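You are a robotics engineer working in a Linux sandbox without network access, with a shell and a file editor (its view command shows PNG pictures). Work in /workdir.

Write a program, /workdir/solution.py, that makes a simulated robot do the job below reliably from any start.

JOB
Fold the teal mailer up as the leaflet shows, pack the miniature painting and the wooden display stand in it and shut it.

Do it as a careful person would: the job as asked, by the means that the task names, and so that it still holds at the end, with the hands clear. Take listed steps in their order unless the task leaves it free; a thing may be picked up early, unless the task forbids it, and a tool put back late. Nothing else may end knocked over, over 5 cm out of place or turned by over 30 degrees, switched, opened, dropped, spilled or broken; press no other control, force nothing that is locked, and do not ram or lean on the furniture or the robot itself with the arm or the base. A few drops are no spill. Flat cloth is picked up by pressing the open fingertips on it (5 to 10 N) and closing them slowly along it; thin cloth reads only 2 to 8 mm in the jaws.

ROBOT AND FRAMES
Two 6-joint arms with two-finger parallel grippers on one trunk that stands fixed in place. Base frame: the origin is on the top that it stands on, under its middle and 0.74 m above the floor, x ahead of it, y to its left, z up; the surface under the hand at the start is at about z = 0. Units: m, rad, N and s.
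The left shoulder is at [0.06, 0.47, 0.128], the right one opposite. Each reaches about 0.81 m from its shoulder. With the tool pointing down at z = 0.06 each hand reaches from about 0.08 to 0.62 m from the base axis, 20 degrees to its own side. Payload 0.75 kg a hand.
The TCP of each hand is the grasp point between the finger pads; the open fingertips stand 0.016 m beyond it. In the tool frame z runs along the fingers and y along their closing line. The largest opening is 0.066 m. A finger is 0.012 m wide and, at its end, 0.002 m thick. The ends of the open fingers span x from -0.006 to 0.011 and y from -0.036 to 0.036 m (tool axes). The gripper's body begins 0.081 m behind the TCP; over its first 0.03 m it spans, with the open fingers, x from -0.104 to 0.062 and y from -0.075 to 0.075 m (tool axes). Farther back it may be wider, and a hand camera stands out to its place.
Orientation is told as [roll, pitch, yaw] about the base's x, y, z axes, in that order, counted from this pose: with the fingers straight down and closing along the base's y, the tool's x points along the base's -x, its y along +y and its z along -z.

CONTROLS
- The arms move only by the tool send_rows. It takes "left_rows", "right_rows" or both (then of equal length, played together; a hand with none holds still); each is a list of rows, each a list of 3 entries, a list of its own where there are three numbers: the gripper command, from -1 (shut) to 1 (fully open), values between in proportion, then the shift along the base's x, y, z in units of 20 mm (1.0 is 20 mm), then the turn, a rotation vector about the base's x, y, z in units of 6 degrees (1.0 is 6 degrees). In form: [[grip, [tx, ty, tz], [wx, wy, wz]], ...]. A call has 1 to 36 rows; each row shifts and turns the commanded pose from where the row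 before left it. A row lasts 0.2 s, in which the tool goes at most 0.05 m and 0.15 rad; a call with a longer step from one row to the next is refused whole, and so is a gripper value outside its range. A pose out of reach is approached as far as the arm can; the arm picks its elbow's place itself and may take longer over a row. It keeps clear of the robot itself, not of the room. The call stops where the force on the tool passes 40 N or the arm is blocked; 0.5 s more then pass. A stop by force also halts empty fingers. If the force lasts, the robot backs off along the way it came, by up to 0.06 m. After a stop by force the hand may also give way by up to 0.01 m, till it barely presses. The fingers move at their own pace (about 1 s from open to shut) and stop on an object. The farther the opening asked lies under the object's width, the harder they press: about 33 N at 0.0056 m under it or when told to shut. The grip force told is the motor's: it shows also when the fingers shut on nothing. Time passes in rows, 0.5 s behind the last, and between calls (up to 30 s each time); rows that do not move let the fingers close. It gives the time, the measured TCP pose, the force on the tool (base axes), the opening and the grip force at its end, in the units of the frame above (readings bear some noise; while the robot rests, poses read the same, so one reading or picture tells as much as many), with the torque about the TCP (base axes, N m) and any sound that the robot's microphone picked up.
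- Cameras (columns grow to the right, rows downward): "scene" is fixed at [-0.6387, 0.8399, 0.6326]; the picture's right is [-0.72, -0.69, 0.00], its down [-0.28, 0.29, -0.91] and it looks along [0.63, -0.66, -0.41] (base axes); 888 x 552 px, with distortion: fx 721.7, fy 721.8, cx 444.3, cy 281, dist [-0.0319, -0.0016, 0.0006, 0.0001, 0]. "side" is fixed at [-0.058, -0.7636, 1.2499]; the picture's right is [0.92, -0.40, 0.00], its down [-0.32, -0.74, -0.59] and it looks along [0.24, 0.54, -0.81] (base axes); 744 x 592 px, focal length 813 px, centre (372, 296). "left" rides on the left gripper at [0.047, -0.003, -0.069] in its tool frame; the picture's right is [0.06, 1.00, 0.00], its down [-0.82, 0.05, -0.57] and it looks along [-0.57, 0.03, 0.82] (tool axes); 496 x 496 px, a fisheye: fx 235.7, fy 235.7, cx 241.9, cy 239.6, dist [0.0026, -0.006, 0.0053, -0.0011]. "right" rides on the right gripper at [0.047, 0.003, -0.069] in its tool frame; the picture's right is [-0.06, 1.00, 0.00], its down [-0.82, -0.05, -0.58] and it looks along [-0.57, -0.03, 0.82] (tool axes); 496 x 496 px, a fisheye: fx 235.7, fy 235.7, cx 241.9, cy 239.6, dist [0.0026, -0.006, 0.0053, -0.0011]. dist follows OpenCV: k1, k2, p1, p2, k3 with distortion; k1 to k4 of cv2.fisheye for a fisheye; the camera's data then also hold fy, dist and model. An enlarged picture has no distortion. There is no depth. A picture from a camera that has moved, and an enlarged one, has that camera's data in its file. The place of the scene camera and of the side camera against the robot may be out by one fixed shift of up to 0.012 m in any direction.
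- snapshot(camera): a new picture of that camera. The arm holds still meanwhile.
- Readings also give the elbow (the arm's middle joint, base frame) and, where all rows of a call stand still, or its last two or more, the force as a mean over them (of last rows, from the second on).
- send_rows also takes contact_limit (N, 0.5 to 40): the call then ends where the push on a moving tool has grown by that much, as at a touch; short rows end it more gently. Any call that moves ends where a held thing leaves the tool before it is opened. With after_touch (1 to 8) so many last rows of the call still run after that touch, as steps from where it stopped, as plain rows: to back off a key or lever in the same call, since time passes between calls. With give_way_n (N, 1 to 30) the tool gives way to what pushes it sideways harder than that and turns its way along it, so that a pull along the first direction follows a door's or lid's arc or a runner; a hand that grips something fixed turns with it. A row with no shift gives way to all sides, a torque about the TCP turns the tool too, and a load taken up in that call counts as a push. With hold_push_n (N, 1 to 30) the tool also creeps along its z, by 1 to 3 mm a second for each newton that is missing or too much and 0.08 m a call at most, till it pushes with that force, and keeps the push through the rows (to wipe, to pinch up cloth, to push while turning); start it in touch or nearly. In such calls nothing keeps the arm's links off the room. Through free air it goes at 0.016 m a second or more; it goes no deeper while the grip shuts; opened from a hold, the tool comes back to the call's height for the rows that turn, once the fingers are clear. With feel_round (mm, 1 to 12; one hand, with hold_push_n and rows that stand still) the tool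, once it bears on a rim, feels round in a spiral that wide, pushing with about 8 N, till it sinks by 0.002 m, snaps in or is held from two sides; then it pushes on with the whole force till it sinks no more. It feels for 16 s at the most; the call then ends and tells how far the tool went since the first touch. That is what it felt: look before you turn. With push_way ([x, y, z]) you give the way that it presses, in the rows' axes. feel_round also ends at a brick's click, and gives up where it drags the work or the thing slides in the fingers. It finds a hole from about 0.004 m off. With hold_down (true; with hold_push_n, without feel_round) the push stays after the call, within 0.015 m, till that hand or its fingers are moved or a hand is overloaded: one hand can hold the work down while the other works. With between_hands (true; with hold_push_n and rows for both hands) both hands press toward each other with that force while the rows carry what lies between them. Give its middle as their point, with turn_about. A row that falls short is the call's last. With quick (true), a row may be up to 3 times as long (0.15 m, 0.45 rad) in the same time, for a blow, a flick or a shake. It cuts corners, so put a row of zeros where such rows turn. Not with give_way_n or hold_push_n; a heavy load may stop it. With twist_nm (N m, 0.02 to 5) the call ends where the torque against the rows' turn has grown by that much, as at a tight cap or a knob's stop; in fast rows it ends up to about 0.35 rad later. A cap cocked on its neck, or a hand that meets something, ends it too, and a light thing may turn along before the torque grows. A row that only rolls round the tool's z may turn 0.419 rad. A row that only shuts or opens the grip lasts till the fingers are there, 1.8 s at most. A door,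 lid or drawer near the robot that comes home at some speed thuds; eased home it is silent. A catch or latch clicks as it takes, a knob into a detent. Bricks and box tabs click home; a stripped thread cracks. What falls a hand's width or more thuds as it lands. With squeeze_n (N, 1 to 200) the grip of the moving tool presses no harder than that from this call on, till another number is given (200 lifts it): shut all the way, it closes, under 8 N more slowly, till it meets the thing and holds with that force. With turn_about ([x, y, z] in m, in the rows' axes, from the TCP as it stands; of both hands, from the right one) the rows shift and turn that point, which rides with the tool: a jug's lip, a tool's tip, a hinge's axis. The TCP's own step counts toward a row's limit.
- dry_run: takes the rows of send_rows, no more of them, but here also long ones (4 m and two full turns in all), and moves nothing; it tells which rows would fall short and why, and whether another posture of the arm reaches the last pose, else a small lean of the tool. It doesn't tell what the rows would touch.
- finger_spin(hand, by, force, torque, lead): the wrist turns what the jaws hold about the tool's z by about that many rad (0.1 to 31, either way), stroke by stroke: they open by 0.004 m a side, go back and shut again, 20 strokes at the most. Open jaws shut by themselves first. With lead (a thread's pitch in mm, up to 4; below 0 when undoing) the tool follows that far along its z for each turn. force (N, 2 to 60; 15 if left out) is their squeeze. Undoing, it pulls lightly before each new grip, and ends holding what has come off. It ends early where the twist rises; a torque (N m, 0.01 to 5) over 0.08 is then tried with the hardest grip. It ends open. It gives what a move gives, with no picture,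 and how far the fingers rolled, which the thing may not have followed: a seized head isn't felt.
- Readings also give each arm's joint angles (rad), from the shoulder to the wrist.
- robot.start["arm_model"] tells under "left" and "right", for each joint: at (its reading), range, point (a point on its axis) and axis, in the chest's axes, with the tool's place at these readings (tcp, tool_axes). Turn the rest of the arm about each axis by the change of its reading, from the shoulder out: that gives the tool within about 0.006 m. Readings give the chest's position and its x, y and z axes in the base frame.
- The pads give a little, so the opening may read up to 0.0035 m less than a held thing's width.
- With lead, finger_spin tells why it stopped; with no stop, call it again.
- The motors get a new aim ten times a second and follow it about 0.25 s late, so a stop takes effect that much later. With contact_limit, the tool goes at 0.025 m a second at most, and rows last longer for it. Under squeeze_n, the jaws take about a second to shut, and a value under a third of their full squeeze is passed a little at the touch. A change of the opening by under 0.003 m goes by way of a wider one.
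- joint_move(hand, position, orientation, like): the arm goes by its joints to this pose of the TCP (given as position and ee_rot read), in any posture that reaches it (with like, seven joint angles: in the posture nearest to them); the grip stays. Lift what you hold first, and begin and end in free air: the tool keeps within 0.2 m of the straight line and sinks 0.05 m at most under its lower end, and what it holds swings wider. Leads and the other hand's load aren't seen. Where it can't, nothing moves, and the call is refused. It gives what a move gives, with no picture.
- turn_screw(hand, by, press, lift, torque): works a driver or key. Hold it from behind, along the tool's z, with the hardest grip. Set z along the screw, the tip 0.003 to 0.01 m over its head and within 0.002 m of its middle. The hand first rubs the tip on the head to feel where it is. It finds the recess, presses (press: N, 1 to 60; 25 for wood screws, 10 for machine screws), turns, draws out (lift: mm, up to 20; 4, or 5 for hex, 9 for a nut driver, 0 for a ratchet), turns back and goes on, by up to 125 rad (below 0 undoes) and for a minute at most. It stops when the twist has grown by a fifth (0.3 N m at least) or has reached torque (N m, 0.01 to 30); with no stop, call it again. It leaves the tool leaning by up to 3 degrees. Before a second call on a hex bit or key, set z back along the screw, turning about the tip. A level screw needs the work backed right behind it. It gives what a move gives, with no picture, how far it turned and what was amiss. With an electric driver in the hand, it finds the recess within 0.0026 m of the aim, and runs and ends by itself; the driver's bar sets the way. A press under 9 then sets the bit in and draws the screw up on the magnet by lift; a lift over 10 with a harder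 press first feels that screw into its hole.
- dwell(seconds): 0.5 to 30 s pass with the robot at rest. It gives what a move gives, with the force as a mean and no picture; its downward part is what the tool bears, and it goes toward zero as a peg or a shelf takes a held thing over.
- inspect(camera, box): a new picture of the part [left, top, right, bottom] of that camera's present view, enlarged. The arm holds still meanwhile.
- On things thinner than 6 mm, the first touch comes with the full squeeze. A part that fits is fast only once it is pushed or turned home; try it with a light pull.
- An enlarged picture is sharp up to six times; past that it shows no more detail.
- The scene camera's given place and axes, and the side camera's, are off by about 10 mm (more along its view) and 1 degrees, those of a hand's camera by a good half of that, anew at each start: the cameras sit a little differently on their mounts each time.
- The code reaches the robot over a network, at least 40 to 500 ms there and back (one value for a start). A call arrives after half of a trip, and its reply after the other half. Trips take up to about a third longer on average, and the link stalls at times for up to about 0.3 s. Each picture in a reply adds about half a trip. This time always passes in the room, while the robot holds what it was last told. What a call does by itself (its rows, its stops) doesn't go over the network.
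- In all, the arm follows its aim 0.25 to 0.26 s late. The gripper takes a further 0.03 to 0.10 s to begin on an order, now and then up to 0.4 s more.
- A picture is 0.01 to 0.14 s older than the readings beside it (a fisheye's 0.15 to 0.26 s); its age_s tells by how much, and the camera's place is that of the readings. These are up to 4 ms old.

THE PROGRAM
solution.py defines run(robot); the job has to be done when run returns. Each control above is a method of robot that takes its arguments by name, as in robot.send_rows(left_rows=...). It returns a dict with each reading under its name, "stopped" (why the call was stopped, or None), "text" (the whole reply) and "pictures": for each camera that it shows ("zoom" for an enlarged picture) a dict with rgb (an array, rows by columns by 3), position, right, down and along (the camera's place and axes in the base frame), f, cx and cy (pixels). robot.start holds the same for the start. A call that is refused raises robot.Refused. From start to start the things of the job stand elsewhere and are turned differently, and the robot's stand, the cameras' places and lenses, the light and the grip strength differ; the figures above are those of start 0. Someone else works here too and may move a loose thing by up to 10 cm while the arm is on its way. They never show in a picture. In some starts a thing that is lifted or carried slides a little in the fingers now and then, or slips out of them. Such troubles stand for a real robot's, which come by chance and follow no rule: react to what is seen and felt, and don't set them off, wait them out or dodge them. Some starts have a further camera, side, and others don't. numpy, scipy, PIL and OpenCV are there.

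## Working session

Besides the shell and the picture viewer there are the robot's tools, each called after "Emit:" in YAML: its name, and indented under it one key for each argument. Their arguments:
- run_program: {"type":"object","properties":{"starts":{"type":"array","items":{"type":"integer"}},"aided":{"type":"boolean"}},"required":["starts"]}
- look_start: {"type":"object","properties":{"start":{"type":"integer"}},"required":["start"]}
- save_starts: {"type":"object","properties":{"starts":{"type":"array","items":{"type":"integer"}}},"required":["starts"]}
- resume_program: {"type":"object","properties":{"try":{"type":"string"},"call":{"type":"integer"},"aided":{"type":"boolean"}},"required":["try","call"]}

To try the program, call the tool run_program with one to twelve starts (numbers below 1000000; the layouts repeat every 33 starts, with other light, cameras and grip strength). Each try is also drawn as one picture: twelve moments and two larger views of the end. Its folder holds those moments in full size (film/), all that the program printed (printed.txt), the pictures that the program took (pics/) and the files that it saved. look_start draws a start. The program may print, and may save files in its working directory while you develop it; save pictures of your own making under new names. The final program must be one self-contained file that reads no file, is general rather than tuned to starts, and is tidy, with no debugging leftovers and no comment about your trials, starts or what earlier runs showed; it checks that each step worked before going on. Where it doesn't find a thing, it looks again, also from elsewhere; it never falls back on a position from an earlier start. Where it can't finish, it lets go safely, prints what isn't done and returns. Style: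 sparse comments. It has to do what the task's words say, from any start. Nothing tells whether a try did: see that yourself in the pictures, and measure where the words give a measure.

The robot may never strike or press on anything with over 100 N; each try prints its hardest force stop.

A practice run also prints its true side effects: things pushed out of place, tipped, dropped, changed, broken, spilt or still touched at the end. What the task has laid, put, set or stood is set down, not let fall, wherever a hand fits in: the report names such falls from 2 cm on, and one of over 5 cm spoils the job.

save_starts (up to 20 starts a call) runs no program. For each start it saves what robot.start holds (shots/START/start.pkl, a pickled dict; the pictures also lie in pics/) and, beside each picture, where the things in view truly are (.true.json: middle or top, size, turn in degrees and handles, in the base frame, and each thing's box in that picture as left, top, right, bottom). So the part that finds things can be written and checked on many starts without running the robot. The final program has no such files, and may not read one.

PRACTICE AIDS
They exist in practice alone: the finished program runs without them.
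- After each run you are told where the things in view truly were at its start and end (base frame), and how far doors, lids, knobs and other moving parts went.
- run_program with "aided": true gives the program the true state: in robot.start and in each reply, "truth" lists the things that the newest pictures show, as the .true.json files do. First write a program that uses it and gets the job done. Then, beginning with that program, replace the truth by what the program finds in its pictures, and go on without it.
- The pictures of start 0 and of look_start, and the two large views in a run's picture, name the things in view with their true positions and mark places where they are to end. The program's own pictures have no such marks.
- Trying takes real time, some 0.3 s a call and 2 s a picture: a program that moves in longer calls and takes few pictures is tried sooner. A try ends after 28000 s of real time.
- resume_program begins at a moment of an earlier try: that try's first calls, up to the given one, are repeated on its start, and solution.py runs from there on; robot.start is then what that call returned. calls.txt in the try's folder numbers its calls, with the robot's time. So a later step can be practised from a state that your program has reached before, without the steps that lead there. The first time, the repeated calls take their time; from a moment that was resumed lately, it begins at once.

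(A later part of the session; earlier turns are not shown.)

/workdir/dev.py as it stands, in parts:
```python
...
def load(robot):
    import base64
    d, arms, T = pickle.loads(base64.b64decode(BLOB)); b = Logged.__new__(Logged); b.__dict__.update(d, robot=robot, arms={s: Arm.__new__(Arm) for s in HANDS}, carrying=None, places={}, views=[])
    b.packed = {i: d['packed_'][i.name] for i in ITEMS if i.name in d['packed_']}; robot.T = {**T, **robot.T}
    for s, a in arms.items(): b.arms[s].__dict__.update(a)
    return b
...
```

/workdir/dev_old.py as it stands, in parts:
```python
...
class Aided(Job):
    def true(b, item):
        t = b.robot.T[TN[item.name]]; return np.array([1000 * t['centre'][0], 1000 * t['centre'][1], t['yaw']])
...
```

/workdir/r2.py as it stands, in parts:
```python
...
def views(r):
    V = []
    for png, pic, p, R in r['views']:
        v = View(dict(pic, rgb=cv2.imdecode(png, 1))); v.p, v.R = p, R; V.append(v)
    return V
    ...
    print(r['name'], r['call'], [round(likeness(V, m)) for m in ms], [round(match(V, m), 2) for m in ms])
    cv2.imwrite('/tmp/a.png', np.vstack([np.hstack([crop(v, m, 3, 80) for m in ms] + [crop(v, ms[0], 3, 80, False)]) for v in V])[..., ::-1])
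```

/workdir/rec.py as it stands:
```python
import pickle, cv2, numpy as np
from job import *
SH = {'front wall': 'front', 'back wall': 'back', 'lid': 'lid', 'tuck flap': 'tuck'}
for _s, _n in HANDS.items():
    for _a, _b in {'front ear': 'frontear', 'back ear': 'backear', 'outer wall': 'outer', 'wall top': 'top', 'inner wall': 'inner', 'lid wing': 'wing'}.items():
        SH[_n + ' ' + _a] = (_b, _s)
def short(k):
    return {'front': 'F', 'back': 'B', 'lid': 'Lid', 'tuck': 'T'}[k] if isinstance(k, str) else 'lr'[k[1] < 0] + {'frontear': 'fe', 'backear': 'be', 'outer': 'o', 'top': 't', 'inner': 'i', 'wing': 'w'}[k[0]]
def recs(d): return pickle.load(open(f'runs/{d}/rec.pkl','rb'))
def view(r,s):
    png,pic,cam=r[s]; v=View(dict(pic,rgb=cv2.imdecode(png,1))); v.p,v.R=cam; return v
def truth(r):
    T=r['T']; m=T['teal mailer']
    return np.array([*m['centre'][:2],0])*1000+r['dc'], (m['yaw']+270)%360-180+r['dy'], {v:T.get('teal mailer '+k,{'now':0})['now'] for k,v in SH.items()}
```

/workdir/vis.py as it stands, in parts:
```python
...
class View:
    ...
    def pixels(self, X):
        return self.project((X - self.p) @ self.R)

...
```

View /workdir/runs/081_start140/film.png

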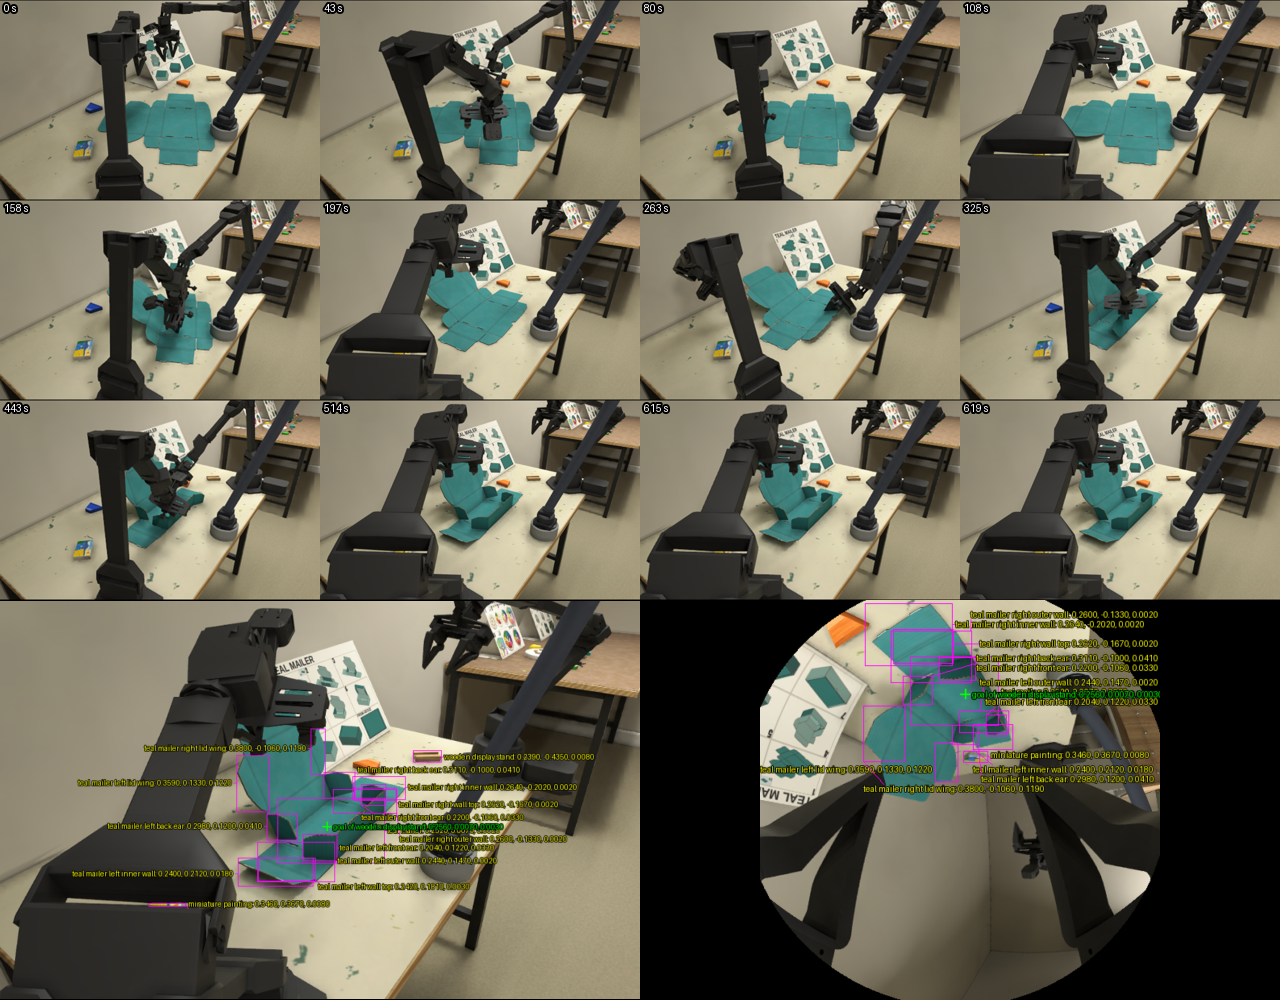

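View /workdir/runs/081_start132/film.png

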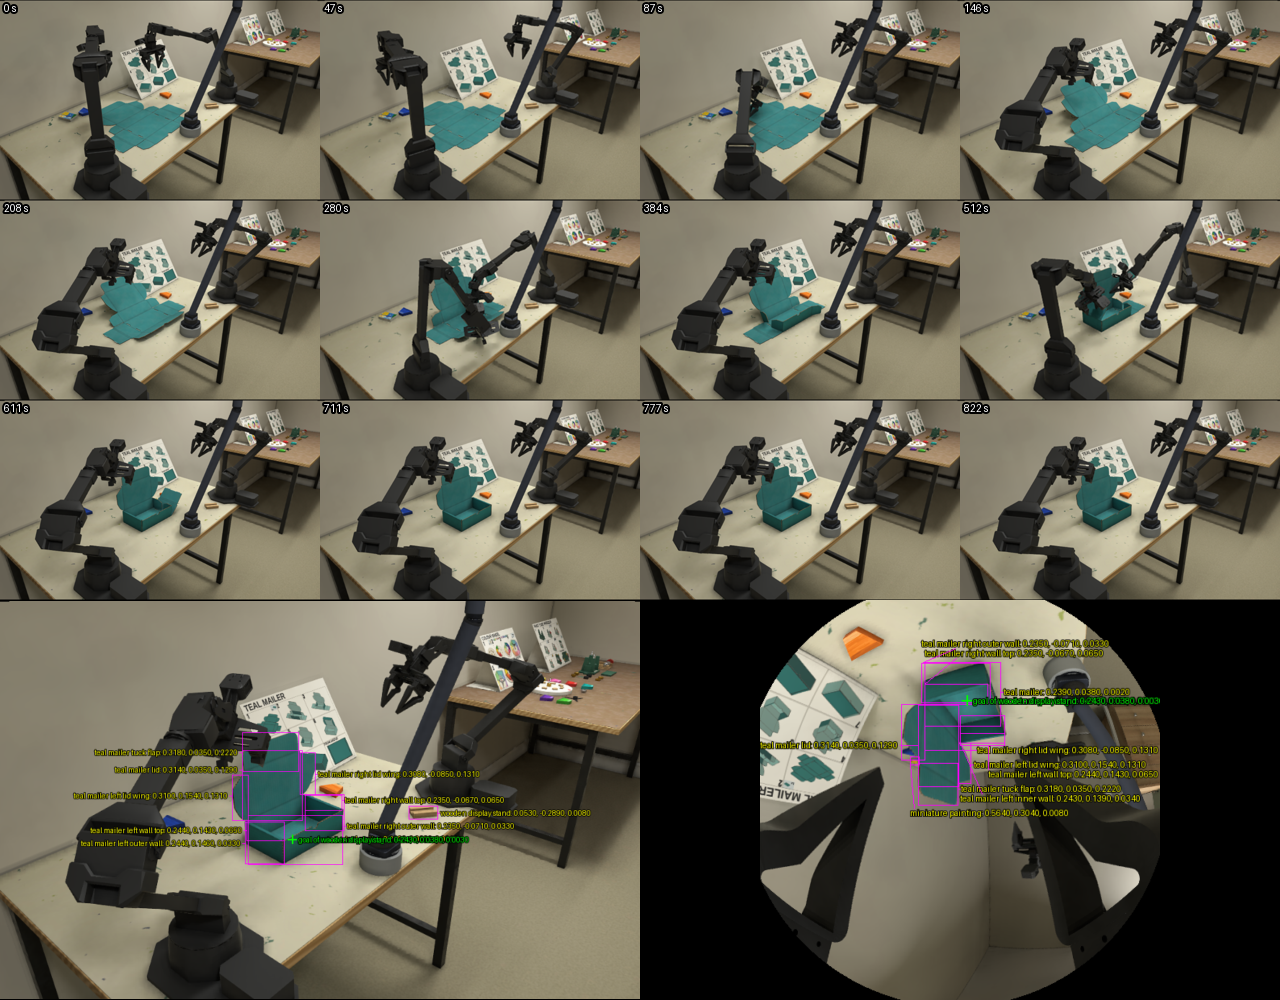

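```bash
cd /workdir; grep -h "^> fold in" runs/078_*/log.txt runs/080_*/log.txt runs/081_*/log.txt | cut -c3-130; cat d21.py; sed -n 1,200p sim.py
```

```text
fold in the left ears @168 F=82 B=65 lfe=78 lbe=78 M=230,46,2,-4,t0   
fold in the right ears @197 F=83 Lid=0 rfe=76 rbe=77 M=231,48,2,-4,t0   
fold in the left ears @212 F=82 B=64 lfe=76 lbe=78 M=247,12,2,-3,t0   
fold in the right ears @239 F=83 B=65 rfe=79 rbe=82 M=246,11,2,-3,t0   
fold in the left ears @203 F=81 B=63 lfe=81 lbe=81 lw=29 M=254,11,2,-3,t0   
fold in the right ears @232 F=82 B=62 Lid=0 rfe=76 rbe=78 M=253,13,2,-3,t0   
fold in the left ears @222 F=84 B=62 lfe=76 lbe=76 M=238,8,2,-4,t0   
fold in the right ears @250 F=81 Lid=0 lfe=74 rfe=79 rbe=78 M=237,8,2,-4,t0   
fold in the left ears @221 F=82 B=66 lfe=76 lbe=77 M=250,16,2,3,t0   
fold in the right ears @250 F=80 B=65 Lid=0 lfe=75 rfe=77 rbe=79 M=250,17,2,2,t0   
fold in the left ears @198 F=80 B=63 lfe=79 lbe=78 M=247,22,2,-4,t0   
fold in the right ears @227 B=61 Lid=0 lbe=77 lo=1 rfe=81 rbe=78 M=248,22,2,-3,t0   
fold in the left ears @219 F=79 B=65 lfe=84 lbe=79 rfe=-25 M=257,9,2,-6,t0   
fold in the right ears @248 F=81 B=64 Lid=0 rfe=81 rbe=79 M=260,13,2,-3,t0   
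fold in the left ears @183 F=83 B=64 lfe=78 lbe=78 M=246,4,2,-7,t0   
fold in the right ears @211 F=81 lo=1 rfe=79 rbe=78 M=246,5,2,-7,t0   
fold in the left ears @193 F=82 B=61 lfe=77 lbe=78 M=245,17,2,-6,t0   
fold in the right ears @221 Lid=0 rfe=79 rbe=80 M=244,16,2,-6,t0   
fold in the left ears @195 F=80 B=60 lfe=84 lbe=79 rfe=-27 M=260,6,2,-9,t0   
fold in the right ears @222 F=82 B=62 Lid=0 rfe=81 rbe=82 M=263,9,2,-7,t0   
fold in the left ears @208 F=80 B=62 lfe=81 lbe=78 M=250,4,2,-7,t0   
fold in the right ears @237 F=81 Lid=0 lfe=80 rfe=78 rbe=78 M=248,6,2,-7,t0   
fold in the left ears @169 F=83 B=66 lfe=75 lbe=77 M=235,43,2,-2,t0   
fold in the right ears @198 B=64 Lid=0 rfe=78 rbe=78 M=235,42,2,-2,t0   
fold in the left ears @195 F=82 B=64 lfe=79 lbe=81 M=243,41,2,-1,t0   
fold in the right ears @224 F=83 Lid=0 lfe=70 rfe=76 rbe=80 M=241,43,2,-1,t0   
fold in the left ears @180 F=82 B=64 lfe=78 lbe=76 M=242,38,2,-3,t0   
fold in the right ears @207 F=84 B=65 Lid=0 rfe=78 rbe=82 M=241,38,2,-3,t0   
fold in the left ears @196 F=81 B=65 lfe=77 lbe=80 M=251,0,2,2,t0   
fold in the right ears @225 B=66 Lid=0 lfe=62 lbe=79 lo=1 rfe=78 rbe=79 M=254,2,2,3,t0  {lfe: 13} 
fold in the left ears @180 F=82 B=66 lfe=74 lbe=77 M=232,10,2,1,t0   
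fold in the right ears @208 F=81 B=65 Lid=0 lfe=67 rfe=80 rbe=77 M=234,9,2,1,t0   
fold in the left ears @182 F=81 B=66 lfe=79 lbe=81 M=242,0,2,-2,t0   
fold in the right ears @211 F=82 Lid=0 rfe=79 rbe=81 M=243,-1,2,-2,t0   
fold in the left ears @196 F=83 B=64 lfe=76 lbe=77 M=238,50,2,-3,t0   
fold in the right ears @225 B=63 Lid=0 rfe=77 rbe=80 M=236,51,2,-3,t0   
fold in the left ears @167 F=82 B=63 lfe=76 lbe=78 M=244,23,2,-1,t0   
fold in the right ears @196 B=62 Lid=0 rfe=77 rbe=80 M=243,24,2,-2,t0   
fold in the left ears @224 F=80 B=65 lfe=77 lbe=81 M=239,10,2,4,t0   
fold in the right ears @253 F=82 Lid=0 lfe=74 rfe=77 rbe=79 M=238,10,2,4,t0   
fold in the left ears @197 F=82 B=65 lfe=74 lbe=78 M=239,39,2,1,t0   
fold in the right ears @225 F=84 B=64 Lid=0 rfe=77 rbe=79 M=241,41,2,2,t0   
fold in the left ears @189 F=82 B=66 Lid=0 lfe=76 lbe=80 M=231,43,2,2,t0   
fold in the right ears @216 F=83 rfe=77 rbe=81   
fold in the left ears @166 F=83 B=67 lfe=77 lbe=82 M=234,7,2,-5,t0   
fold in the right ears @192 F=81 B=66 lfe=74 lbe=81 rfe=78 rbe=82   
from dry import *
import glob, json
for n in range(33):
    T = {t['name']: t for f in glob.glob(f'shots/{n}/**/*.true.json', recursive=True) for t in (lambda j: j['things'] if isinstance(j, dict) else j)(json.load(open(f)))}
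    B = boxes(T); m = T['teal mailer']
    b = Dry(m['centre'][0] * 1000, m['centre'][1] * 1000, (m['yaw'] + 270) % 360 - 180)
    b.blocks = np.vstack([B[k][:, :2] for k in B if k in ('orange', 'blue')] + [np.zeros((0, 2))])
    near = b.blocks[b.blocks[:, 0] < 380] + [-8, 10]
    for shift in range(0, 40, 5):
        b.workplace = WORKPLACE + shift * V
        if all((panel_at((near - b.workplace[:2]) @ rz(WORK_YAW + a)[:2, :2]) < 0).all() for a in (0, 5)): break
    P = {i: np.array([*np.array(T[k]['centre'][:2]) * 1000, T[k]['yaw']]) for i, k in zip(ITEMS, ('miniature painting', 'wooden display stand')) if k in T}
    b.places = P; O = B.get('orange', np.zeros((0, 3)))[:, :2]
    hit = max((panel_at((O - c[:2]) @ rz(y + 6)[:2, :2]) >= 0).sum() for c, y in b.route(10))
    print(n, b.centre[:2].round(), b.yaw, O.mean(0).round(), shift, hit, [(i.name[0], len(b.free_places(i, 1 if p[1] > 0 else -1, (0, 45, 90, 135), 25))) for i, p in P.items() if b.in_the_way(i, p)])
from core import *
import pickle, itertools
from scipy.spatial import ConvexHull
np.set_printoptions(precision=1, suppress=True, linewidth=200)
def inside(poly, pts):
    a = np.asarray(poly, float); b = np.roll(a, -1, 0); x, y = pts[:, :1], pts[:, 1:2]
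    cross = (a[:, 1] > y) != (b[:, 1] > y)
    at = a[:, 0] + (y - a[:, 1]) * (b[:, 0] - a[:, 0]) / (b[:, 1] - a[:, 1] + 1e-12)
    return (cross & (x < at)).sum(1) % 2 == 1
START = pickle.load(open('shots/23/start.pkl', 'rb'))
class R0: start = START
def box(x, y, z): return np.array(list(itertools.product(x, y, z)), float)
def parts(w):
    P = {}
    for s in (1, -1):
        def ring(d): return [(x, s * y, 15.5 - d) for x in (-1.5 - d * .364, 9.5 + d * .25) for y in (w / 2 + d * .087, min(w / 2 + 2.5 + d * .445, w / 2 + 40))]
        P['tip%+d' % s] = np.array(ring(0) + ring(22)); P['fin%+d' % s] = np.array(ring(22) + ring(84) + ring(96))
    P['rail'] = box((-41, 29), (-76, 76), (-81, -104)); P['fish'] = box((29, 64), (-20, 20), (-70, -100))
    P['dummy'] = box((-65, -120), (-23, 23), (-90, -138)); P['brk'] = box((-30, -70), (-15, 15), (-104, -130))
    P['wrist'] = box((-33, 33), (-35, 35), (-104, -215))
    return {k: v - TIP for k, v in P.items()}
_c = {}
def shape(w):
    w = round(w / 3) * 3
    if w not in _c:
        P = parts(w); pts = []
        for v in P.values():
            pts += [a + (b - a) * s for a, b in itertools.combinations(v, 2) for s in np.linspace(0, 1, 2 + int(np.linalg.norm(a - b) / 14))]
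        _c[w] = (P, {k: ConvexHull(v).equations for k, v in P.items()}, np.unique(np.round(np.array(pts) / 4) * 4, axis=0))
    return _c[w]
GRID = {}
for n, P in PANELS.items():
    o = np.array(P[3], float); g = np.array([(x, y) for x in np.arange(o[:, 0].min(), o[:, 0].max(), 9) for y in np.arange(o[:, 1].min() + .1, o[:, 1].max(), 9)])
    e = np.concatenate([np.linspace(a, b, 2 + int(np.linalg.norm(a - b) / 4)) for a, b in zip(o, np.roll(o, -1, 0))])
    g = np.r_[g[inside(o, g)], e]; GRID[n] = np.c_[g, np.full(len(g), 1.5)]
POLE = np.array([(50 * cs(a), 50 * sn(a), z) for a in range(0, 360, 20) for z in range(0, 90, 12)] + [(48 - .36 * z + 25 * cs(a), 25 * sn(a), z) for a in range(0, 360, 30) for z in range(85, 500, 12)])
SHOULDER = np.array([(60 + 72 * cs(a), q * 470 + 72 * sn(a), z) for q in (1, -1) for a in range(0, 360, 20) for z in range(0, 200, 14)])
LEAF = np.array([(425 + .4 * z, y, z) for y in range(-500, -60, 15) for z in range(0, 270, 15)])
class Sim(Bench):
    def __init__(s, x=240, y=0, yaw=0):
        Bench.__init__(s, R0); s.centre, s.yaw = np.array([x, y, 0.]), yaw
    def dist(s, g, w, X, skip=()):
        P, E, _ = shape(w); x = (X - g[0]) @ g[1]
        return min(((x @ e[:, :3].T + e[:, 3]).max(1).min(), k) for k, e in E.items() if k[:3] not in skip)
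    def cloud(s, side, g, w):
        a = s.arms[side]; pv = getattr(s, 'prev', None)
        q = a.ik(g[0], g[1], pv[side], False) if pv and side in pv else a.posture(g[0], g[1]); P = a.links(q)[2]
        if pv is not None: pv[side] = q
        arm = np.r_[np.linspace(P[1], P[2], 12), np.linspace(P[2], P[4], 14)]
        m = min((q - a.range[:, 0]).min(), (a.range[:, 1] - q).min(), q[2] - .3, q[4] - .05) if np.linalg.norm(a.fk(q)[0] - g[0]) < 1 else -1
        return shape(w)[2] @ g[1].T + g[0], arm, m, q
    def check(s, hands, angles, touch={}):
        """hands: side -> (goal, width); touch: side -> {panel: parts that may touch}. Returns {what: clearance}."""
        placed = fold(angles); M = rz(s.yaw); out = {}
        X = {n: (GRID[n] @ placed[n][0].T + placed[n][1]) @ M.T + s.centre for n in PANELS}
        C = {side: s.cloud(side, g, w) for side, (g, w) in hands.items()}
        for side, (g, w) in hands.items():
            h = HANDS[side][0].upper(); pts, arm, m, q = C[side]; out[h + ' joint'] = (m - .05) * 70
            z, k = min(((v @ g[1].T + g[0])[:, 2].min(), k) for k, v in shape(w)[0].items() if k[:3] != 'tip'); out[f'{h} {k} table'] = z + (8 if k[:3] == 'fin' else -3)
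            for nm, O in (('pole', POLE), ('leaf', LEAF)):
                d, k = s.dist(g, w, O); out[f'{h} {k} {nm}'] = d - 5
                out[f'{h} arm {nm}'] = np.linalg.norm(arm[:, None] - O[::3], axis=2).min() - 35
            for nm, O in getattr(s, 'things', {}).items():
                if np.linalg.norm(O[0] - g[0]) < 260: d, k = s.dist(g, w, O); out[f'{h} {k} THING{nm}'] = d
            d, k = s.dist(g, w, SHOULDER); out[f'{h} {k} shoulder'] = d - 5
            for n in PANELS:
                if X[n][:, 2].max() < 5: continue
                d, k = s.dist(g, w, X[n], touch.get(side, {}).get(n, ())); out[f'{h} {k} {n}'] = d - 1.5
                out[f'{h} arm {n}'] = np.linalg.norm(arm[12:, None] - X[n][::5], axis=2).min() - 32
            if -side in hands:
                d, k = s.dist(g, w, C[-side][0]); out[f'{h} {k} other'] = d - 8
                d, k = s.dist(g, w, C[-side][1]); out[f'{h} {k} otherarm'] = d - 40
        return out
    def worst(s, frames):
        out = {}; s.prev = {}
        for i, f in enumerate(frames):
            for k, v in s.check(*f).items():
                if v < out.get(k, (1e9,))[0]: out[k] = (v, i)
        return sorted((round(v), k, i) for k, (v, i) in out.items())
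def show(W, n=7): print(' | '.join(f'{v} {k}@{i}' for v, k, i in W[:n]).replace("'", ''))
def search(make, x0, sig, sims, n=150, cap=18, seed=0):
    rg = np.random.default_rng(seed); x0, sig = np.array(x0, float), np.array(sig, float)
    def score(x):
        W = sorted(sum((s.worst(make(s, *x)) for s in sims), []))
        return -sum(max(0, cap - w[0]) ** 2 for w in W) - 3 * (((x - x0) / np.maximum(sig, 1e-9)) ** 2).sum(), W
    best = (*score(x0), x0)
    for i in range(n):
        x = best[2] + sig * rg.normal(size=len(x0)) * (rg.random(len(x0)) < 0.4) * (1 - 0.75 * i / n)
        sc = score(x)
        if sc[0] > best[0]: best = (*sc, x)
    print(best[2].round(), round(best[0])); show(best[1]); return best[2]
def on(name, angles, u, v, off=0):
    Q, t = fold(angles)[name][:2]; return Q @ (u, v, -off) + t
```

```bash
cd /workdir; cat dry.py; cat d12.py; cat d19.py d20.py | head -70; cat runs/081_start132/printed.txt | tail -30 | cut -c1-300
```

```text
from sim import *
from job import *
import sys
class Dry(Job, Sim):
    log = {}; stage = ''; every = 2
    def look(s, *a, **k): pass
    def __init__(s, *a): Sim.__init__(s, *a); s.workplace = WORKPLACE
    def settle(s, *a, **k): return True
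    def move(s, ways, step=35, swing=False, **k):
        plans = {h: s.arms[h].plan(w if isinstance(w, list) else [w], step, swing) for h, w in ways.items()}
        n = max(map(len, plans.values())); s.rows = getattr(s, 'rows', 0) + n + 3
        f = sys._getframe(1)
        while f.f_code.co_name in ('go', 'park', 'approach', 'leave', 'hold', 'let_go', 'hold_front', 'press', 'steer'): f = f.f_back
        where = f'{f.f_code.co_name}:{f.f_lineno}'
        for i in range(n):
            for h, p in plans.items():
                a = s.arms[h]; a.aim, a.grip, a.push = p[min(i, len(p) - 1)]; a.q = a.aim; a.width = max(0, 33 * (a.grip + 1))
            if (n - 1 - i) % s.every == 0 and s.checking:
                for key, v in s.check({h: (a.goal, a.width) for h, a in s.arms.items()}, s.angles).items():
                    if not swing and key[2:5] in ('tip', 'fin') and 'table' not in key and 'other' not in key and 'THING' not in key and 'pole' not in key and 'leaf' not in key: continue
                    if v < s.log.get(where, {}).get(key, 12): s.log.setdefault(where, {})[key] = v
        return True
    def report(s):
        for w, d in s.log.items(): print(w, ' | '.join(f'{v:.0f} {k}' for k, v in sorted(d.items(), key=lambda x: x[1])[:4]).replace("'", ''))
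        s.log.clear()

class RB:
    def dwell(s, **k): return {'text': ''}
def boxes(T):
    out = {}
    for n, t in T.items():
        if n.startswith('teal') or n.startswith('goal') or 'size' not in t: continue
        a, b = np.array(t['size'][:2]) * 500
        out[n.split()[0]] = np.array([(x, y, z) for x in np.linspace(-a, a, 9) for y in np.linspace(-b, b, 7) for z in (2, 16)]) @ rz(t['yaw']).T + [*np.array(t['centre'][:2]) * 1000, 0]
    return out
def chain_(b):
    A = b.angles
    def steps():
        yield 'pry'; b.raise_front_wall()
        yield 'back'; b.fold_back_wall(); A['back'] = 70
        yield 'front'; b.fold_front_wall()
        for s in (1, -1): yield 'ears'; b.fold_ears(s)
        for s in (1, -1):
            yield 'raise'; b.raise_side(s)
            yield 'roll'; b.roll_side(s)
        yield 'wings'; b.bend_wings()
        yield 'tuck'; b.bend_tuck()
        yield 'pinch'; b.pinch_wing(-1); b.park(1, -1); b.pinch_wing(1)
        yield 'shut'; b.shut_lid(); b.park(1, -1); A.update(lid=45, tuck=70); b.shut_lid()
        yield 'press'; b.press_lid(); yield 'end'
    for st in steps(): b.park(1, -1); yield st
from dry import *
pose = tuple(map(float, sys.argv[1:4]))
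b = Dry(*pose); b.robot = RB(); b.every = 3; b.checking = False; b.park(1, -1); b.checking = True; b.angles = {'back': 27, ('wing', 1): 25}
for st in chain_(b): pass
for w, d in b.log.items():
    if w.split(':')[0] in sys.argv[4:] or len(sys.argv) == 4:
        x = sorted((round(v), k) for k, v in d.items() if v < 5)
        if x: print(w, ' | '.join(f'{v} {k}' for v, k in x[:3]).replace("'", ''))
from dry import *
A0 = {'back': 89, 'front': 89, 'tuck': 56}
for s in (1, -1): A0.update({('wing', s): 89, ('outer', s): 90, ('top', s): 81, ('inner', s): 98, ('frontear', s): 90, ('backear', s): 90})
B = [Dry(*p) for p in [(240, 14, -4), (238, 48, -4), (220, 0, -12), (255, 30, 5), (222, 50, 4)]]
out = []
for lean in (35, 45, 55):
  for toward in (-30, -50, -70):
    for roll in (-120, -90, -60, -30, 0, 30, 60, 90, 120, 150):
        W = []
        for b in B:
            b.angles = dict(A0)
            g = b.at((-76, 62, 30), tool(lean, toward, roll), grip=-1)
            for far, lid, tuck, pitch in ((0, 6, 80, -20), (0, 40, 106, 3), (70, 40, 106, 3)):
                r = b.corner(lid, tuck, 42, pitch)
                c = b.check({1: (back_off(g, far)[:2], 0), -1: (r[:2], 33 * (r.grip + 1))}, {**A0, 'lid': lid, 'tuck': tuck})
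                W += [(round(v), k) for k, v in c.items() if (k[0] == 'L' or 'other' in k) and 'tip' not in k]
        W.sort(); q = B[0].arms[1].posture(*B[0].at((-76, 62, 30), tool(lean, toward, roll))[:2])
        out.append((W[0][0], lean, toward, roll, W[:1], q.round(1)))
for o in sorted(out, key=lambda o: -o[0])[:12]: print(*o)
from dry import *
for t in [(45,-90,-90),(45,-90,90),(45,-105,-90),(45,-105,90),(40,-90,-90),(40,-110,-90),(40,-110,90)]:
    print(t, end=' ')
    for pose in [(240, 14, -4), (238, 48, -4), (220, 50, -12), (255, 30, 5)]:
        b = Dry(*pose); a = b.arms[1]; g = b.at((0,104,68), tool(*t))
        print(a.posture(*g[:2])[2:].round(1), a.posture(*back_off(g,60)[:2])[2:].round(1), end=' | ')
    print()
```

```bash
cd /workdir; python3 - <<'P'
import glob, json, numpy as np
for n in range(33):
    T = {t['name']: t for f in glob.glob(f'shots/{n}/**/*.true.json', recursive=True) for t in (lambda j: j['things'] if isinstance(j, dict) else j)(json.load(open(f)))}
    print(n, *[f"{k[:6]}({T[k]['centre'][0]*1000:.0f},{T[k]['centre'][1]*1000:.0f},{T[k].get('yaw')})" for k in T if not k.startswith('teal mailer ') and 'centre' in T[k] and not k.startswith('goal')])
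P
```

```text
0 teal m(192,80,-88.0) miniat(564,304,17.0) wooden(53,-289,-129.0) orange(338,-240,-7.0)
1 teal m(196,64,-57.0) miniat(272,398,22.0) wooden(106,-195,46.0) leafle(543,-283,-91.0) orange(338,-240,-7.0) blue c(538,220,-177.0)
2 teal m(179,86,-96.0) miniat(418,399,-112.0) wooden(162,-361,-157.0) orange(338,-240,-7.0)
3 teal m(172,101,-78.0) miniat(294,360,-11.0) wooden(28,-261,49.0) leafle(543,-284,-88.0) orange(338,-240,-7.0) blue c(538,220,-177.0)
4 teal m(150,-6,-76.0) miniat(349,304,-65.0) wooden(212,-468,-96.0) blue c(488,120,-177.0) orange(288,-340,-7.0)
5 teal m(163,96,-82.0) miniat(271,330,15.0) wooden(188,-340,68.0) orange(338,-240,-7.0) blue c(538,220,-177.0)
6 teal m(204,30,-68.0) miniat(344,318,-21.0) wooden(133,-251,138.0) orange(338,-240,-7.0)
7 teal m(187,11,-71.0) miniat(406,289,-6.0) wooden(95,-231,-52.0) orange(338,-240,-7.0) blue c(538,220,-177.0)
8 teal m(174,28,-60.0) miniat(346,367,132.0) wooden(239,-435,-142.0) orange(338,-290,-7.0) blue c(538,170,-177.0)
9 teal m(181,0,-73.0) miniat(366,282,-175.0) wooden(23,-207,160.0)
10 teal m(158,3,-93.0) miniat(434,264,-21.0) wooden(146,-337,-123.0) blue c(488,170,-177.0)
11 teal m(196,-67,-69.0) miniat(318,318,98.0) wooden(14,-305,-74.0) blue c(538,120,-177.0)
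12 teal m(163,93,-91.0) miniat(314,383,176.0) wooden(236,-267,-158.0) orange(338,-240,-7.0) blue c(538,220,-177.0)
13 teal m(159,15,-93.0) miniat(506,272,-131.0) wooden(236,-323,137.0) orange(338,-290,-7.0) leafle(523,-355,-87.0)
14 teal m(190,61,-86.0) miniat(286,371,-23.0) wooden(279,-361,-39.0) orange(338,-240,-7.0)
15 teal m(179,61,-83.0) miniat(310,310,-173.0) wooden(128,-308,169.0) orange(338,-240,-7.0)
16 teal m(205,-46,-61.0) miniat(366,301,-95.0) wooden(193,-289,165.0) blue c(538,120,-177.0)
17 teal m(182,95,-63.0) miniat(249,407,-82.0) wooden(95,-293,-87.0) orange(338,-240,-7.0)
18 teal m(197,84,-84.0) miniat(463,335,-74.0) wooden(215,-269,-29.0) orange(338,-240,-7.0)
19 teal m(140,33,-83.0) miniat(317,462,-65.0) wooden(65,-286,-4.0) orange(288,-240,-7.0)
20 teal m(170,-38,-74.0) miniat(236,222,-22.0) wooden(76,-289,-6.0) blue c(538,120,-177.0)
21 teal m(165,68,-67.0) miniat(392,443,-167.0) wooden(51,-308,8.0) orange(338,-240,-7.0)
22 teal m(147,-36,-95.0) miniat(334,332,-100.0) wooden(272,-412,119.0) orange(338,-290,-7.0) leafle(543,-382,-92.0)
23 teal m(217,42,-84.0) miniat(350,441,47.0) wooden(66,-298,-8.0) orange(338,-240,-7.0)
24 teal m(180,83,-90.0) miniat(328,316,-105.0) wooden(226,-346,154.0) orange(338,-240,-7.0)
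25 teal m(205,-34,-92.0) miniat(392,305,82.0) wooden(37,-244,-3.0) blue c(538,120,-177.0)
26 teal m(173,31,-70.0) miniat(384,384,161.0) wooden(164,-338,178.0) blue c(538,220,-177.0)
27 teal m(177,-9,-64.0) miniat(294,324,155.0) wooden(36,-248,-177.0) blue c(538,120,-177.0)
28 teal m(207,72,-102.0) miniat(377,336,-109.0) wooden(89,-282,-140.0) orange(338,-240,-7.0)
29 teal m(205,-72,-80.0) miniat(282,329,-61.0) wooden(242,-379,79.0) orange(338,-340,-7.0)
30 teal m(175,12,-79.0) miniat(373,260,-33.0) wooden(218,-396,164.0) orange(338,-290,-7.0)
31 teal m(217,20,-73.0) miniat(307,279,56.0) wooden(85,-268,16.0) blue c(538,220,-177.0)
32 teal m(195,59,-104.0) miniat(226,378,-124.0) wooden(111,-260,-75.0) orange(338,-240,-7.0)
```

```bash
cd /workdir; cat > t32.py <<'P'
from r2 import *
rs=[r for r in recs('081_start132')]
V=sum([views(r) for r in rs if r['kind'] in('survey',)][:1],[])+views([r for r in rs if r['kind']=='look'][-1])
xs,ys=np.arange(-100,900,2.),np.arange(-700,700,2.)
X=np.stack(np.broadcast_arrays(xs[::-1,None],ys[None,::-1],0.),-1).reshape(-1,3)
ims=[]
for v in V[:2]:
    px=v.pixels(X).reshape(len(xs),len(ys),2).astype(np.float32)
    im=cv2.remap(v.pic['rgb'],px[...,0],px[...,1],1).copy()
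    for x in (500,600,700):
        r=int((900-x)/2); cv2.line(im,(0,r),(30,r),(255,0,0),1); cv2.line(im,(660,r),(700,r),(255,0,0),1); cv2.putText(im,str(x),(32,r+4),0,.4,(255,0,0))
    ims.append(im)
cv2.imwrite('/tmp/a.png',np.hstack(ims)[...,::-1])
P
python3 t32.py
```

```text
(no output)
```

View /tmp/a.png

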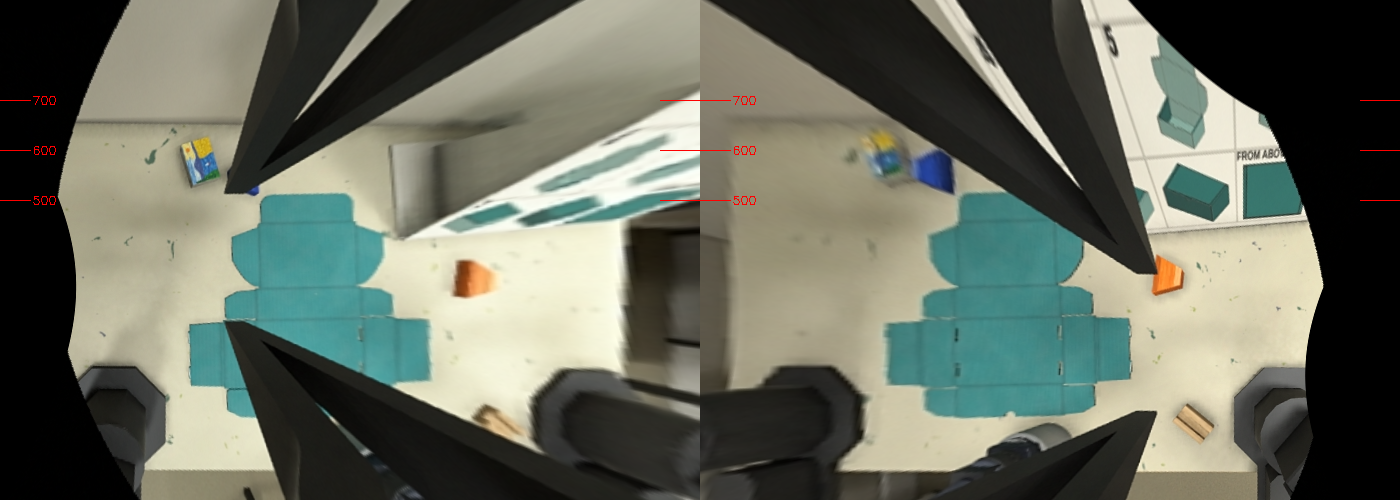

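```bash
cd /workdir; for s in 139 150; do echo == $s; sed -n '/crease the right/,$p' runs/081_start$s/log.txt | cut -c1-170; done; echo == 146; sed -n '/raise the right/,/pack the display/p' runs/081_start146/log.txt | cut -c1-190
```

```text
== 139
> crease the right wing @420 Lid=2 rw=87 M=245,45,2,-2,t0  {lt: -12, li: 11, rt: -8, ri: 8} 
> crease the left wing @436 Lid=0 lw=89 rt=90 M=245,42,2,-2,t0  {lt: -12, li: 11, rt: -9, ri: 8} 
449 R[-27 9 107] e[24 -1 33] F[-1 0 1] w66.0 B=91 Lid=60 T=87 lt=95 li=86 lw=91 rt=89 rw=88 M=245,45,2,-2,t0 stopped in row 6 (right hand): the force on the tool passed i
a hand was stopped on its way
> tuck the lid in @458 Lid=40 T=71 lt=94 li=85 lw=89 rw=87 M=247,44,2,0,t0  {lt: -13, li: 13, rt: -8, ri: 8} 
459 L[-1 139 114] e[-1 -1 3] F[1 0 2] w0.2  
460 L[0 104 75] e[0 0 -1] F[-3 2 0] w0.2  
461 L[-1 103 65] e[-1 -1 -3] F[2 -1 10] w0.2 Lid=39 M=248,45,2,0,t0 
462 L[-1 103 65] e[-1 -1 0] F[2 -1 16] w0.2  
463 R[-37 -14 202] e[-3 -3 0] F[-1 -5 -2] w65.9 lt=95 
464 R[-32 10 154] e[-1 0 -3] F[0 -1 1] w65.9  
465 R[-24 11 143] e[2 1 0] F[0 0 3] w62.9 Lid=40 T=84 
466 R[-12 11 132] e[3 1 0] F[-2 1 3] w54.3 Lid=39 T=111 
467 R[-26 12 93] e[6 2 2] F[-3 0 4] w52.5 Lid=59 T=120 lw=90 rw=88 
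468 R[-25 12 85] e[8 2 4] F[-2 2 4] w54.3 Lid=64 
469 R[-28 12 82] e[10 2 5] F[-2 -5 3] w52.6 Lid=70 T=119 
470 R[-27 14 86] e[14 4 13] F[-1 1 3] w49.5 Lid=68 T=122 stopped in row 2 (right hand): the held thing left the tool; the commanded 
471 R[-30 14 101] e[20 4 27] F[1 -1 25] w53.6 Lid=67 T=105 lw=91 M=247,45,2,0,t0 
472 dwell T=104
473 R[-37 11 103] e[13 1 17] F[1 1 0] w46.5 F=87 Lid=68 T=101 lt=94 lw=90 M=246,45,2,0,t0 
474 L[8 142 133] e[8 -11 19] F[1 -2 -2] w0.2 R[-32 -19 156] e[3 1 9] F[1 1 -2] w46.4 Lid=40 T=73 lw=89 rw=87 M=238,34,2,0,t0 
> tuck the lid in @479   {lt: -14, li: 13, rt: -8, ri: 8} 
492 R[-27 9 101] e[23 -1 28] F[-1 -11 30] w55.4 Lid=65 T=110 lt=95 li=84 lw=90 rw=88 M=238,35,2,0,t0 
> tuck the lid in @500 Lid=91 T=89 lw=89 rw=89 M=238,36,2,0,t0  {lt: -14, li: 14, rt: -8, ri: 8} 
DONE 1065.4 F=87 B=91 Lid=91 T=89 lfe=90 lbe=90 lo=90 lt=95 li=84 lw=89 rfe=90 rbe=90 ro=90 rt=89 ri=90 rw=89 M=238,36,2,0,t0
== 150
> crease the right wing @430 ri=86 rw=60 M=228,52,2,5,t0  {lt: -12, li: 12, rt: -13, ri: 13} 
431 L[-74 98 98] e[-4 1 3] F[0 0 1] w32.7 B=88 
432 L[-67 61 45] e[1 -1 -2] F[-1 4 1] w32.7  
433 L[-69 61 45] e[0 -1 -2] F[1 1 -1] w2.3  
434 L[-69 61 45] e[-1 -1 -2] F[0 -4 6] w2.3 M=227,52,2,5,t0 
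435 L[-69 61 45] e[-1 -1 0] F[1 5 27] w2.3  
436 R[53 -178 158] e[-4 -1 -1] F[1 -1 1] w36.6  
437 R[58 -141 145] e[2 -1 1] F[-2 -2 1] w36.6  
438 R[69 -69 143] e[4 -3 -1] F[-4 -4 0] w16.3 Lid=-1 rw=156 M=228,53,2,6,t0 
439 R[43 -67 142] e[1 -1 -2] F[4 2 -2] w66.1 Lid=0 rw=88 M=229,53,2,6,t0 
440 R[43 -165 145] e[2 0 1] F[4 3 -2] w66.1 lt=93 
441 L[-70 106 106] e[1 -1 1] F[1 -4 0] w37.0 lt=94 M=228,57,2,5,t0 
> crease the right wing @446 Lid=1  {lt: -12, li: 12, rt: -13, ri: 13} 
> crease the left wing @462 lw=89 rt=95 ri=85 M=230,53,2,7,t0  {lt: -12, li: 12, rt: -14, ri: 13} 
> slide_box @472 M=237,41,2,-3,t0  {lt: -12, li: 12, rt: -14, ri: 13} 
473 L[0 141 114] e[0 2 3] F[1 0 2] w0.0  
474 L[0 104 76] e[0 0 0] F[-3 3 0] w0.0  
475 L[-2 102 65] e[-2 -2 -3] F[2 -1 14] w0.0 M=237,42,2,-3,t0 
476 L[-2 102 65] e[-2 -2 0] F[0 2 20] w0.0  
477 R[83 -11 257] e[2 0 -4] F[-4 -6 -2] w45.5  
478 R[64 10 226] e[-1 0 8] F[4 7 3] w45.5  
479 R[45 10 189] e[0 0 -3] F[5 7 5] w54.4 Lid=8 T=81 
480 R[-1 7 137] e[12 -3 3] F[2 6 4] w52.5 B=91 Lid=28 T=120 rt=94 
481 R[-19 9 92] e[13 -1 1] F[0 0 6] w51.5 Lid=58 T=128 lw=91 
482 R[-21 9 82] e[13 -1 1] F[0 0 5] w52.2 Lid=66 lt=95 lw=92 
483 R[-26 11 84] e[11 1 7] F[-1 1 2] w52.6 Lid=67 T=122 lt=94 stopped in row 2 (right hand): the held thing left the tool; the commanded 
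484 R[-30 11 86] e[11 1 13] F[-1 -4 8] w51.5 Lid=71 T=121 rw=89 
485 R[-25 12 107] e[25 2 34] F[1 -9 35] w53.0 Lid=60 T=120 lw=94 rw=88 M=236,43,2,-3,t0 
486 dwell lw=95 M=236,44,2,-3,t0
487 R[-30 12 111] e[20 2 25] F[2 2 7] w49.5 T=108 lw=93 M=233,43,2,-3,t0 
488 L[8 144 132] e[8 -9 18] F[1 -1 -2] w0.0 R[-31 -18 152] e[4 2 5] F[1 2 -2] w46.1 Lid=40 T=74 lw=89 M=228,31,2,-2,t0 
> tuck the lid in @493   {lt: -12, li: 12, rt: -13, ri: 13} 
> tuck the lid in @514 Lid=91 T=89 ri=86 rw=89  {lt: -12, li: 12, rt: -13, ri: 12} 
DONE 1065.3 F=87 B=91 Lid=91 T=89 lfe=90 lbe=90 lo=90 lt=94 li=86 lw=89 rfe=90 rbe=90 ro=90 rt=94 ri=86 rw=89 M=228,31,2,-2,t0
== 146
> raise the right wall @264 B=88 lw=23 rfe=83 rbe=89 ro=45 rt=1 ri=1 M=242,20,2,-2,t0  {lt: -13, li: 13, rfe: -7, rbe: -9} 
279 R[2 -95 18] e[2 -1 4] F[-1 -1 -1] w34.9 F=87 rfe=90 rbe=90 ro=90 rt=99 ri=55 M=243,19,2,-3,t0 stopped in row 3 (right hand): the held thing left the tool; the commanded 
> roll in the right wall @289 rfe=85 rbe=85 ro=51 rt=58 ri=56 M=243,19,2,-2,t0  {lt: -13, li: 13, rfe: 4, rt: -38, ri: 41} 
290 L[-78 98 96] e[-2 1 2] F[0 0 1] w33.2  
291 L[-72 62 45] e[0 0 -1] F[0 2 2] w33.2  
292 L[-70 61 45] e[1 -1 -1] F[-2 3 0] w2.8 M=243,19,3,-2,t1 
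293 L[-69 61 45] e[-1 -1 -1] F[-2 3 13] w2.3 M=242,18,2,-3,t0 
294 L[-69 61 45] e[-1 -1 0] F[-1 3 19] w2.3  
295 R[-13 -150 96] e[0 0 0] F[0 0 2] w52.7 M=243,18,2,-3,t0 
296 R[-5 -130 57] e[-3 1 7] F[-6 -10 15] w52.1 rfe=104 rbe=102 ro=54 rt=61 ri=57 
297 R[1 -91 53] e[3 -4 -8] F[-1 -5 1] w53.0 F=88 rfe=89 rbe=89 ro=83 rt=55 ri=56 
298 R[3 -93 47] e[2 -5 -11] F[-2 -6 0] w44.9 ro=84 rt=64 ri=60 
299 R[4 -94 37] e[3 -4 -10] F[-2 -4 0] w40.3 ro=86 rt=71 ri=67 
300 dwell ri=66
301 R[3 -95 17] e[3 -3 -10] F[-2 -4 0] w36.7 ro=88 rt=77 ri=78 
302 R[2 -96 6] e[2 -2 -9] F[0 1 2] w31.8 rfe=90 rbe=90 rt=78 ri=82 
303 R[ 3 -105 7] e[3 0 -7] F[2 7 -4] w8.5 ro=90 rt=70 ri=110 M=243,19,2,-3,t0 
304 R[ 3 -106 5] e[3 -1 -8] F[4 7 17] w8.7 F=87 rt=77 ri=103 M=243,18,2,-3,t0 
305 R[ 3 -105 6] e[3 -1 -8] F[-2 -5 0] w12.8 rt=79 ri=100 
306 R[-16 -105 83] e[1 -1 -9] F[0 0 -4] w29.6  
307 L[-72 110 115] e[0 -2 0] F[2 -3 -1] w36.4 M=243,21,2,-3,t0 
> roll in the right wall @312   {lt: -13, li: 13} 
315 R[ 2 -102 68] e[2 1 2] F[0 1 22] w0.1 rt=94 ri=86  heard: click, click
> seat @323 rt=93 M=243,19,2,-3,t0  {lt: -13, li: 13, rt: -12, ri: 12} 
  survey painting [286. 371. -23.] [-1.  1. -1.]
343 L[0 105 91] e[0 70 -4] F[2 -5 1] w0.4  stopped in row 13 (left hand): the held thing left the tool; the commanded 
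a hand was stopped on its way
> pack the painting @350   {lt: -13, li: 13, rt: -12, ri: 12} 
351 L[108 348 248] e[-1 2 -2] F[-3 1 -2] w65.9 R[-40 -350 252] e[0 1 2] F[-1 -1 -3] w65.8  
355 R[-68 -278 292] e[0 0 2] F[1 0 3] w65.8  
357 L[5 173 117] e[0 -3 3] F[0 -1 2] w65.9  
360 L[7 172 72] e[4 -5 8] F[1 -1 15] w65.9 Lid=10 lw=24 M=244,19,10,-3,t7 
363 L[0 183 20] e[-4 5 -8] F[1 -1 2] w65.9 Lid=11 lt=95 lw=26 M=255,17,2,-7,t0 
364 L[0 183 1] e[-3 5 -3] F[-1 5 20] w64.7  
365 L[0 181 1] e[-3 3 -3] F[1 0 18] w54.0  
366 L[-4 187 21] e[-4 6 -8] F[0 -1 -3] w54.0  
367 L[-5 306 37] e[-5 6 -8] F[4 -2 -2] w54.0  
368 L[-4 304 37] e[-4 4 -8] F[3 -3 -1] w54.0  
369 L[-1 37 94] e[-1 2 -1] F[-1 4 0] w54.0  
370 L[1 34 19] e[1 -1 0] F[0 -2 1] w54.0  
371 L[0 35 4] e[0 0 0] F[-1 0 3] w54.0  
372 L[-1 34 4] e[-1 -1 -1] F[1 -3 8] w66.1 M=255,20,2,-7,t0 
373 L[-1 35 99] e[-1 0 -1] F[0 0 -2] w66.1  
376 L[1 217 131] e[1 -3 1] F[2 -4 0] w66.1  
  packed painting [-18.  35.] 4 39.72337174092865
> pack the painting @381   {lt: -14, li: 13, rt: -12, ri: 12} 
  survey display stand [ 279. -361.  -39.] [9. 1. 3.]
  spot display stand [ 279. -361.  -39.] [7. 1. 1.]
  spot display stand [ 279. -361.  -39.] [7. 0. 1.]
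  packed display stand [  0. -34.] 0 -34.00671691545829
> pack the display stand @412   {lt: -13, li: 13, rt: -12, ri: 12} 
```

```bash
cd /workdir; grep -rho "held thing left the tool.\{0,300\}" runs/0[0-7]*/printed.txt runs/0[0-7]*/log.txt runs/0*/calls.txt 2>/dev/null | awk '{print length($0), $0}' | sort -rn | head -3 | cut -c1-400; sed -n 465,476p runs/081_start139/calls.txt | cut -c1-250; grep -B3 -A9 "held thing left" runs/07*/log.txt | grep -A12 "ri=5" | cut -c1-190 | head -60
```

```text
41 held thing left the tool; the commanded p
41 held thing left the tool; the commanded p
41 held thing left the tool; the commanded p
465 972.1 s send_rows
466 974.3 s send_rows
467 976.8 s send_rows
468 978.4 s send_rows
469 979.7 s send_rows
470 980.6 s send_rows
471 983.7 s send_rows
472 989.3 s dwell
473 991.0 s send_rows
474 993.2 s send_rows
475 996.3 s send_rows
476 997.5 s dwell
runs/076_start21/log.txt:319 R[2 -94 18] e[2 0 3] F[1 0 0] w34.3 rfe=90 rbe=90 ro=90 rt=99 ri=56 stopped in row 3 (right hand): the held thing left the tool; the commanded 
runs/076_start21/log.txt-323 R[-17 -100 99] e[1 3 7] F[0 1 -3] w29.7 F=88 rt=80 ri=99 M=212,19,2,-10,t0  heard: click, click
runs/076_start21/log.txt-SAVED locked-1 call 329 F=88 B=86 Lid=1 lfe=90 lbe=90 lo=90 lt=81 li=98 lw=23 rfe=90 rbe=90 ro=90 rt=80 ri=99 rw=1 M=212,19,2,-10,t0
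runs/076_start21/log.txt-painting [ 8.9 35.1] -0.16815143241773
runs/076_start21/log.txt-SAVED packp call 358 F=88 B=86 Lid=1 lfe=90 lbe=90 lo=90 lt=81 li=98 lw=23 rfe=90 rbe=90 ro=90 rt=80 ri=99 rw=1 M=212,19,2,-10,t0
runs/076_start21/log.txt-display stand [  0.1 -31.3] -0.16815143241773
runs/076_start21/log.txt-SAVED packd call 387 F=88 B=86 Lid=1 lfe=90 lbe=90 lo=90 lt=81 li=98 lw=23 rfe=90 rbe=90 ro=90 rt=80 ri=99 rw=1 M=213,23,2,-11,t0
runs/076_start21/log.txt-SAVED wings call 400 F=88 B=86 lfe=90 lbe=90 lo=90 lt=81 li=98 lw=54 rfe=90 rbe=90 ro=90 rt=80 ri=99 rw=52 M=211,24,2,-11,t0
runs/076_start21/log.txt-SAVED tuck call 418 F=87 B=86 T=56 lfe=90 lbe=90 lo=90 lt=82 li=98 lw=54 rfe=90 rbe=90 ro=90 rt=80 ri=99 rw=52 M=208,31,2,-12,t0
runs/076_start21/log.txt-SAVED pinch-1 call 434 F=87 B=86 Lid=1 T=56 lfe=90 lbe=90 lo=90 lt=82 li=97 lw=54 rfe=90 rbe=90 ro=90 rt=80 ri=99 rw=88 M=212,35,2,-10,t0
runs/076_start21/log.txt-SAVED pinch1 call 450 F=87 B=86 T=56 lfe=90 lbe=90 lo=90 lt=82 li=97 lw=89 rfe=90 rbe=90 ro=90 rt=84 ri=96 rw=88 M=213,30,2,-10,t0
runs/076_start21/log.txt:457 R[12 7 144] e[38 -3 34] F[0 -4 1] w53.8 B=89 Lid=2 T=112 M=183,28,2,-11,t0 stopped in row 5 (right hand): the held thing left the tool; the commanded 
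runs/076_start21/log.txt-SAVED shut call 469 F=87 B=90 Lid=7 T=57 lfe=90 lbe=90 lo=90 lt=82 li=97 lw=89 rfe=90 rbe=90 ro=90 rt=84 ri=96 rw=88 M=144,-15,2,8,t0
```

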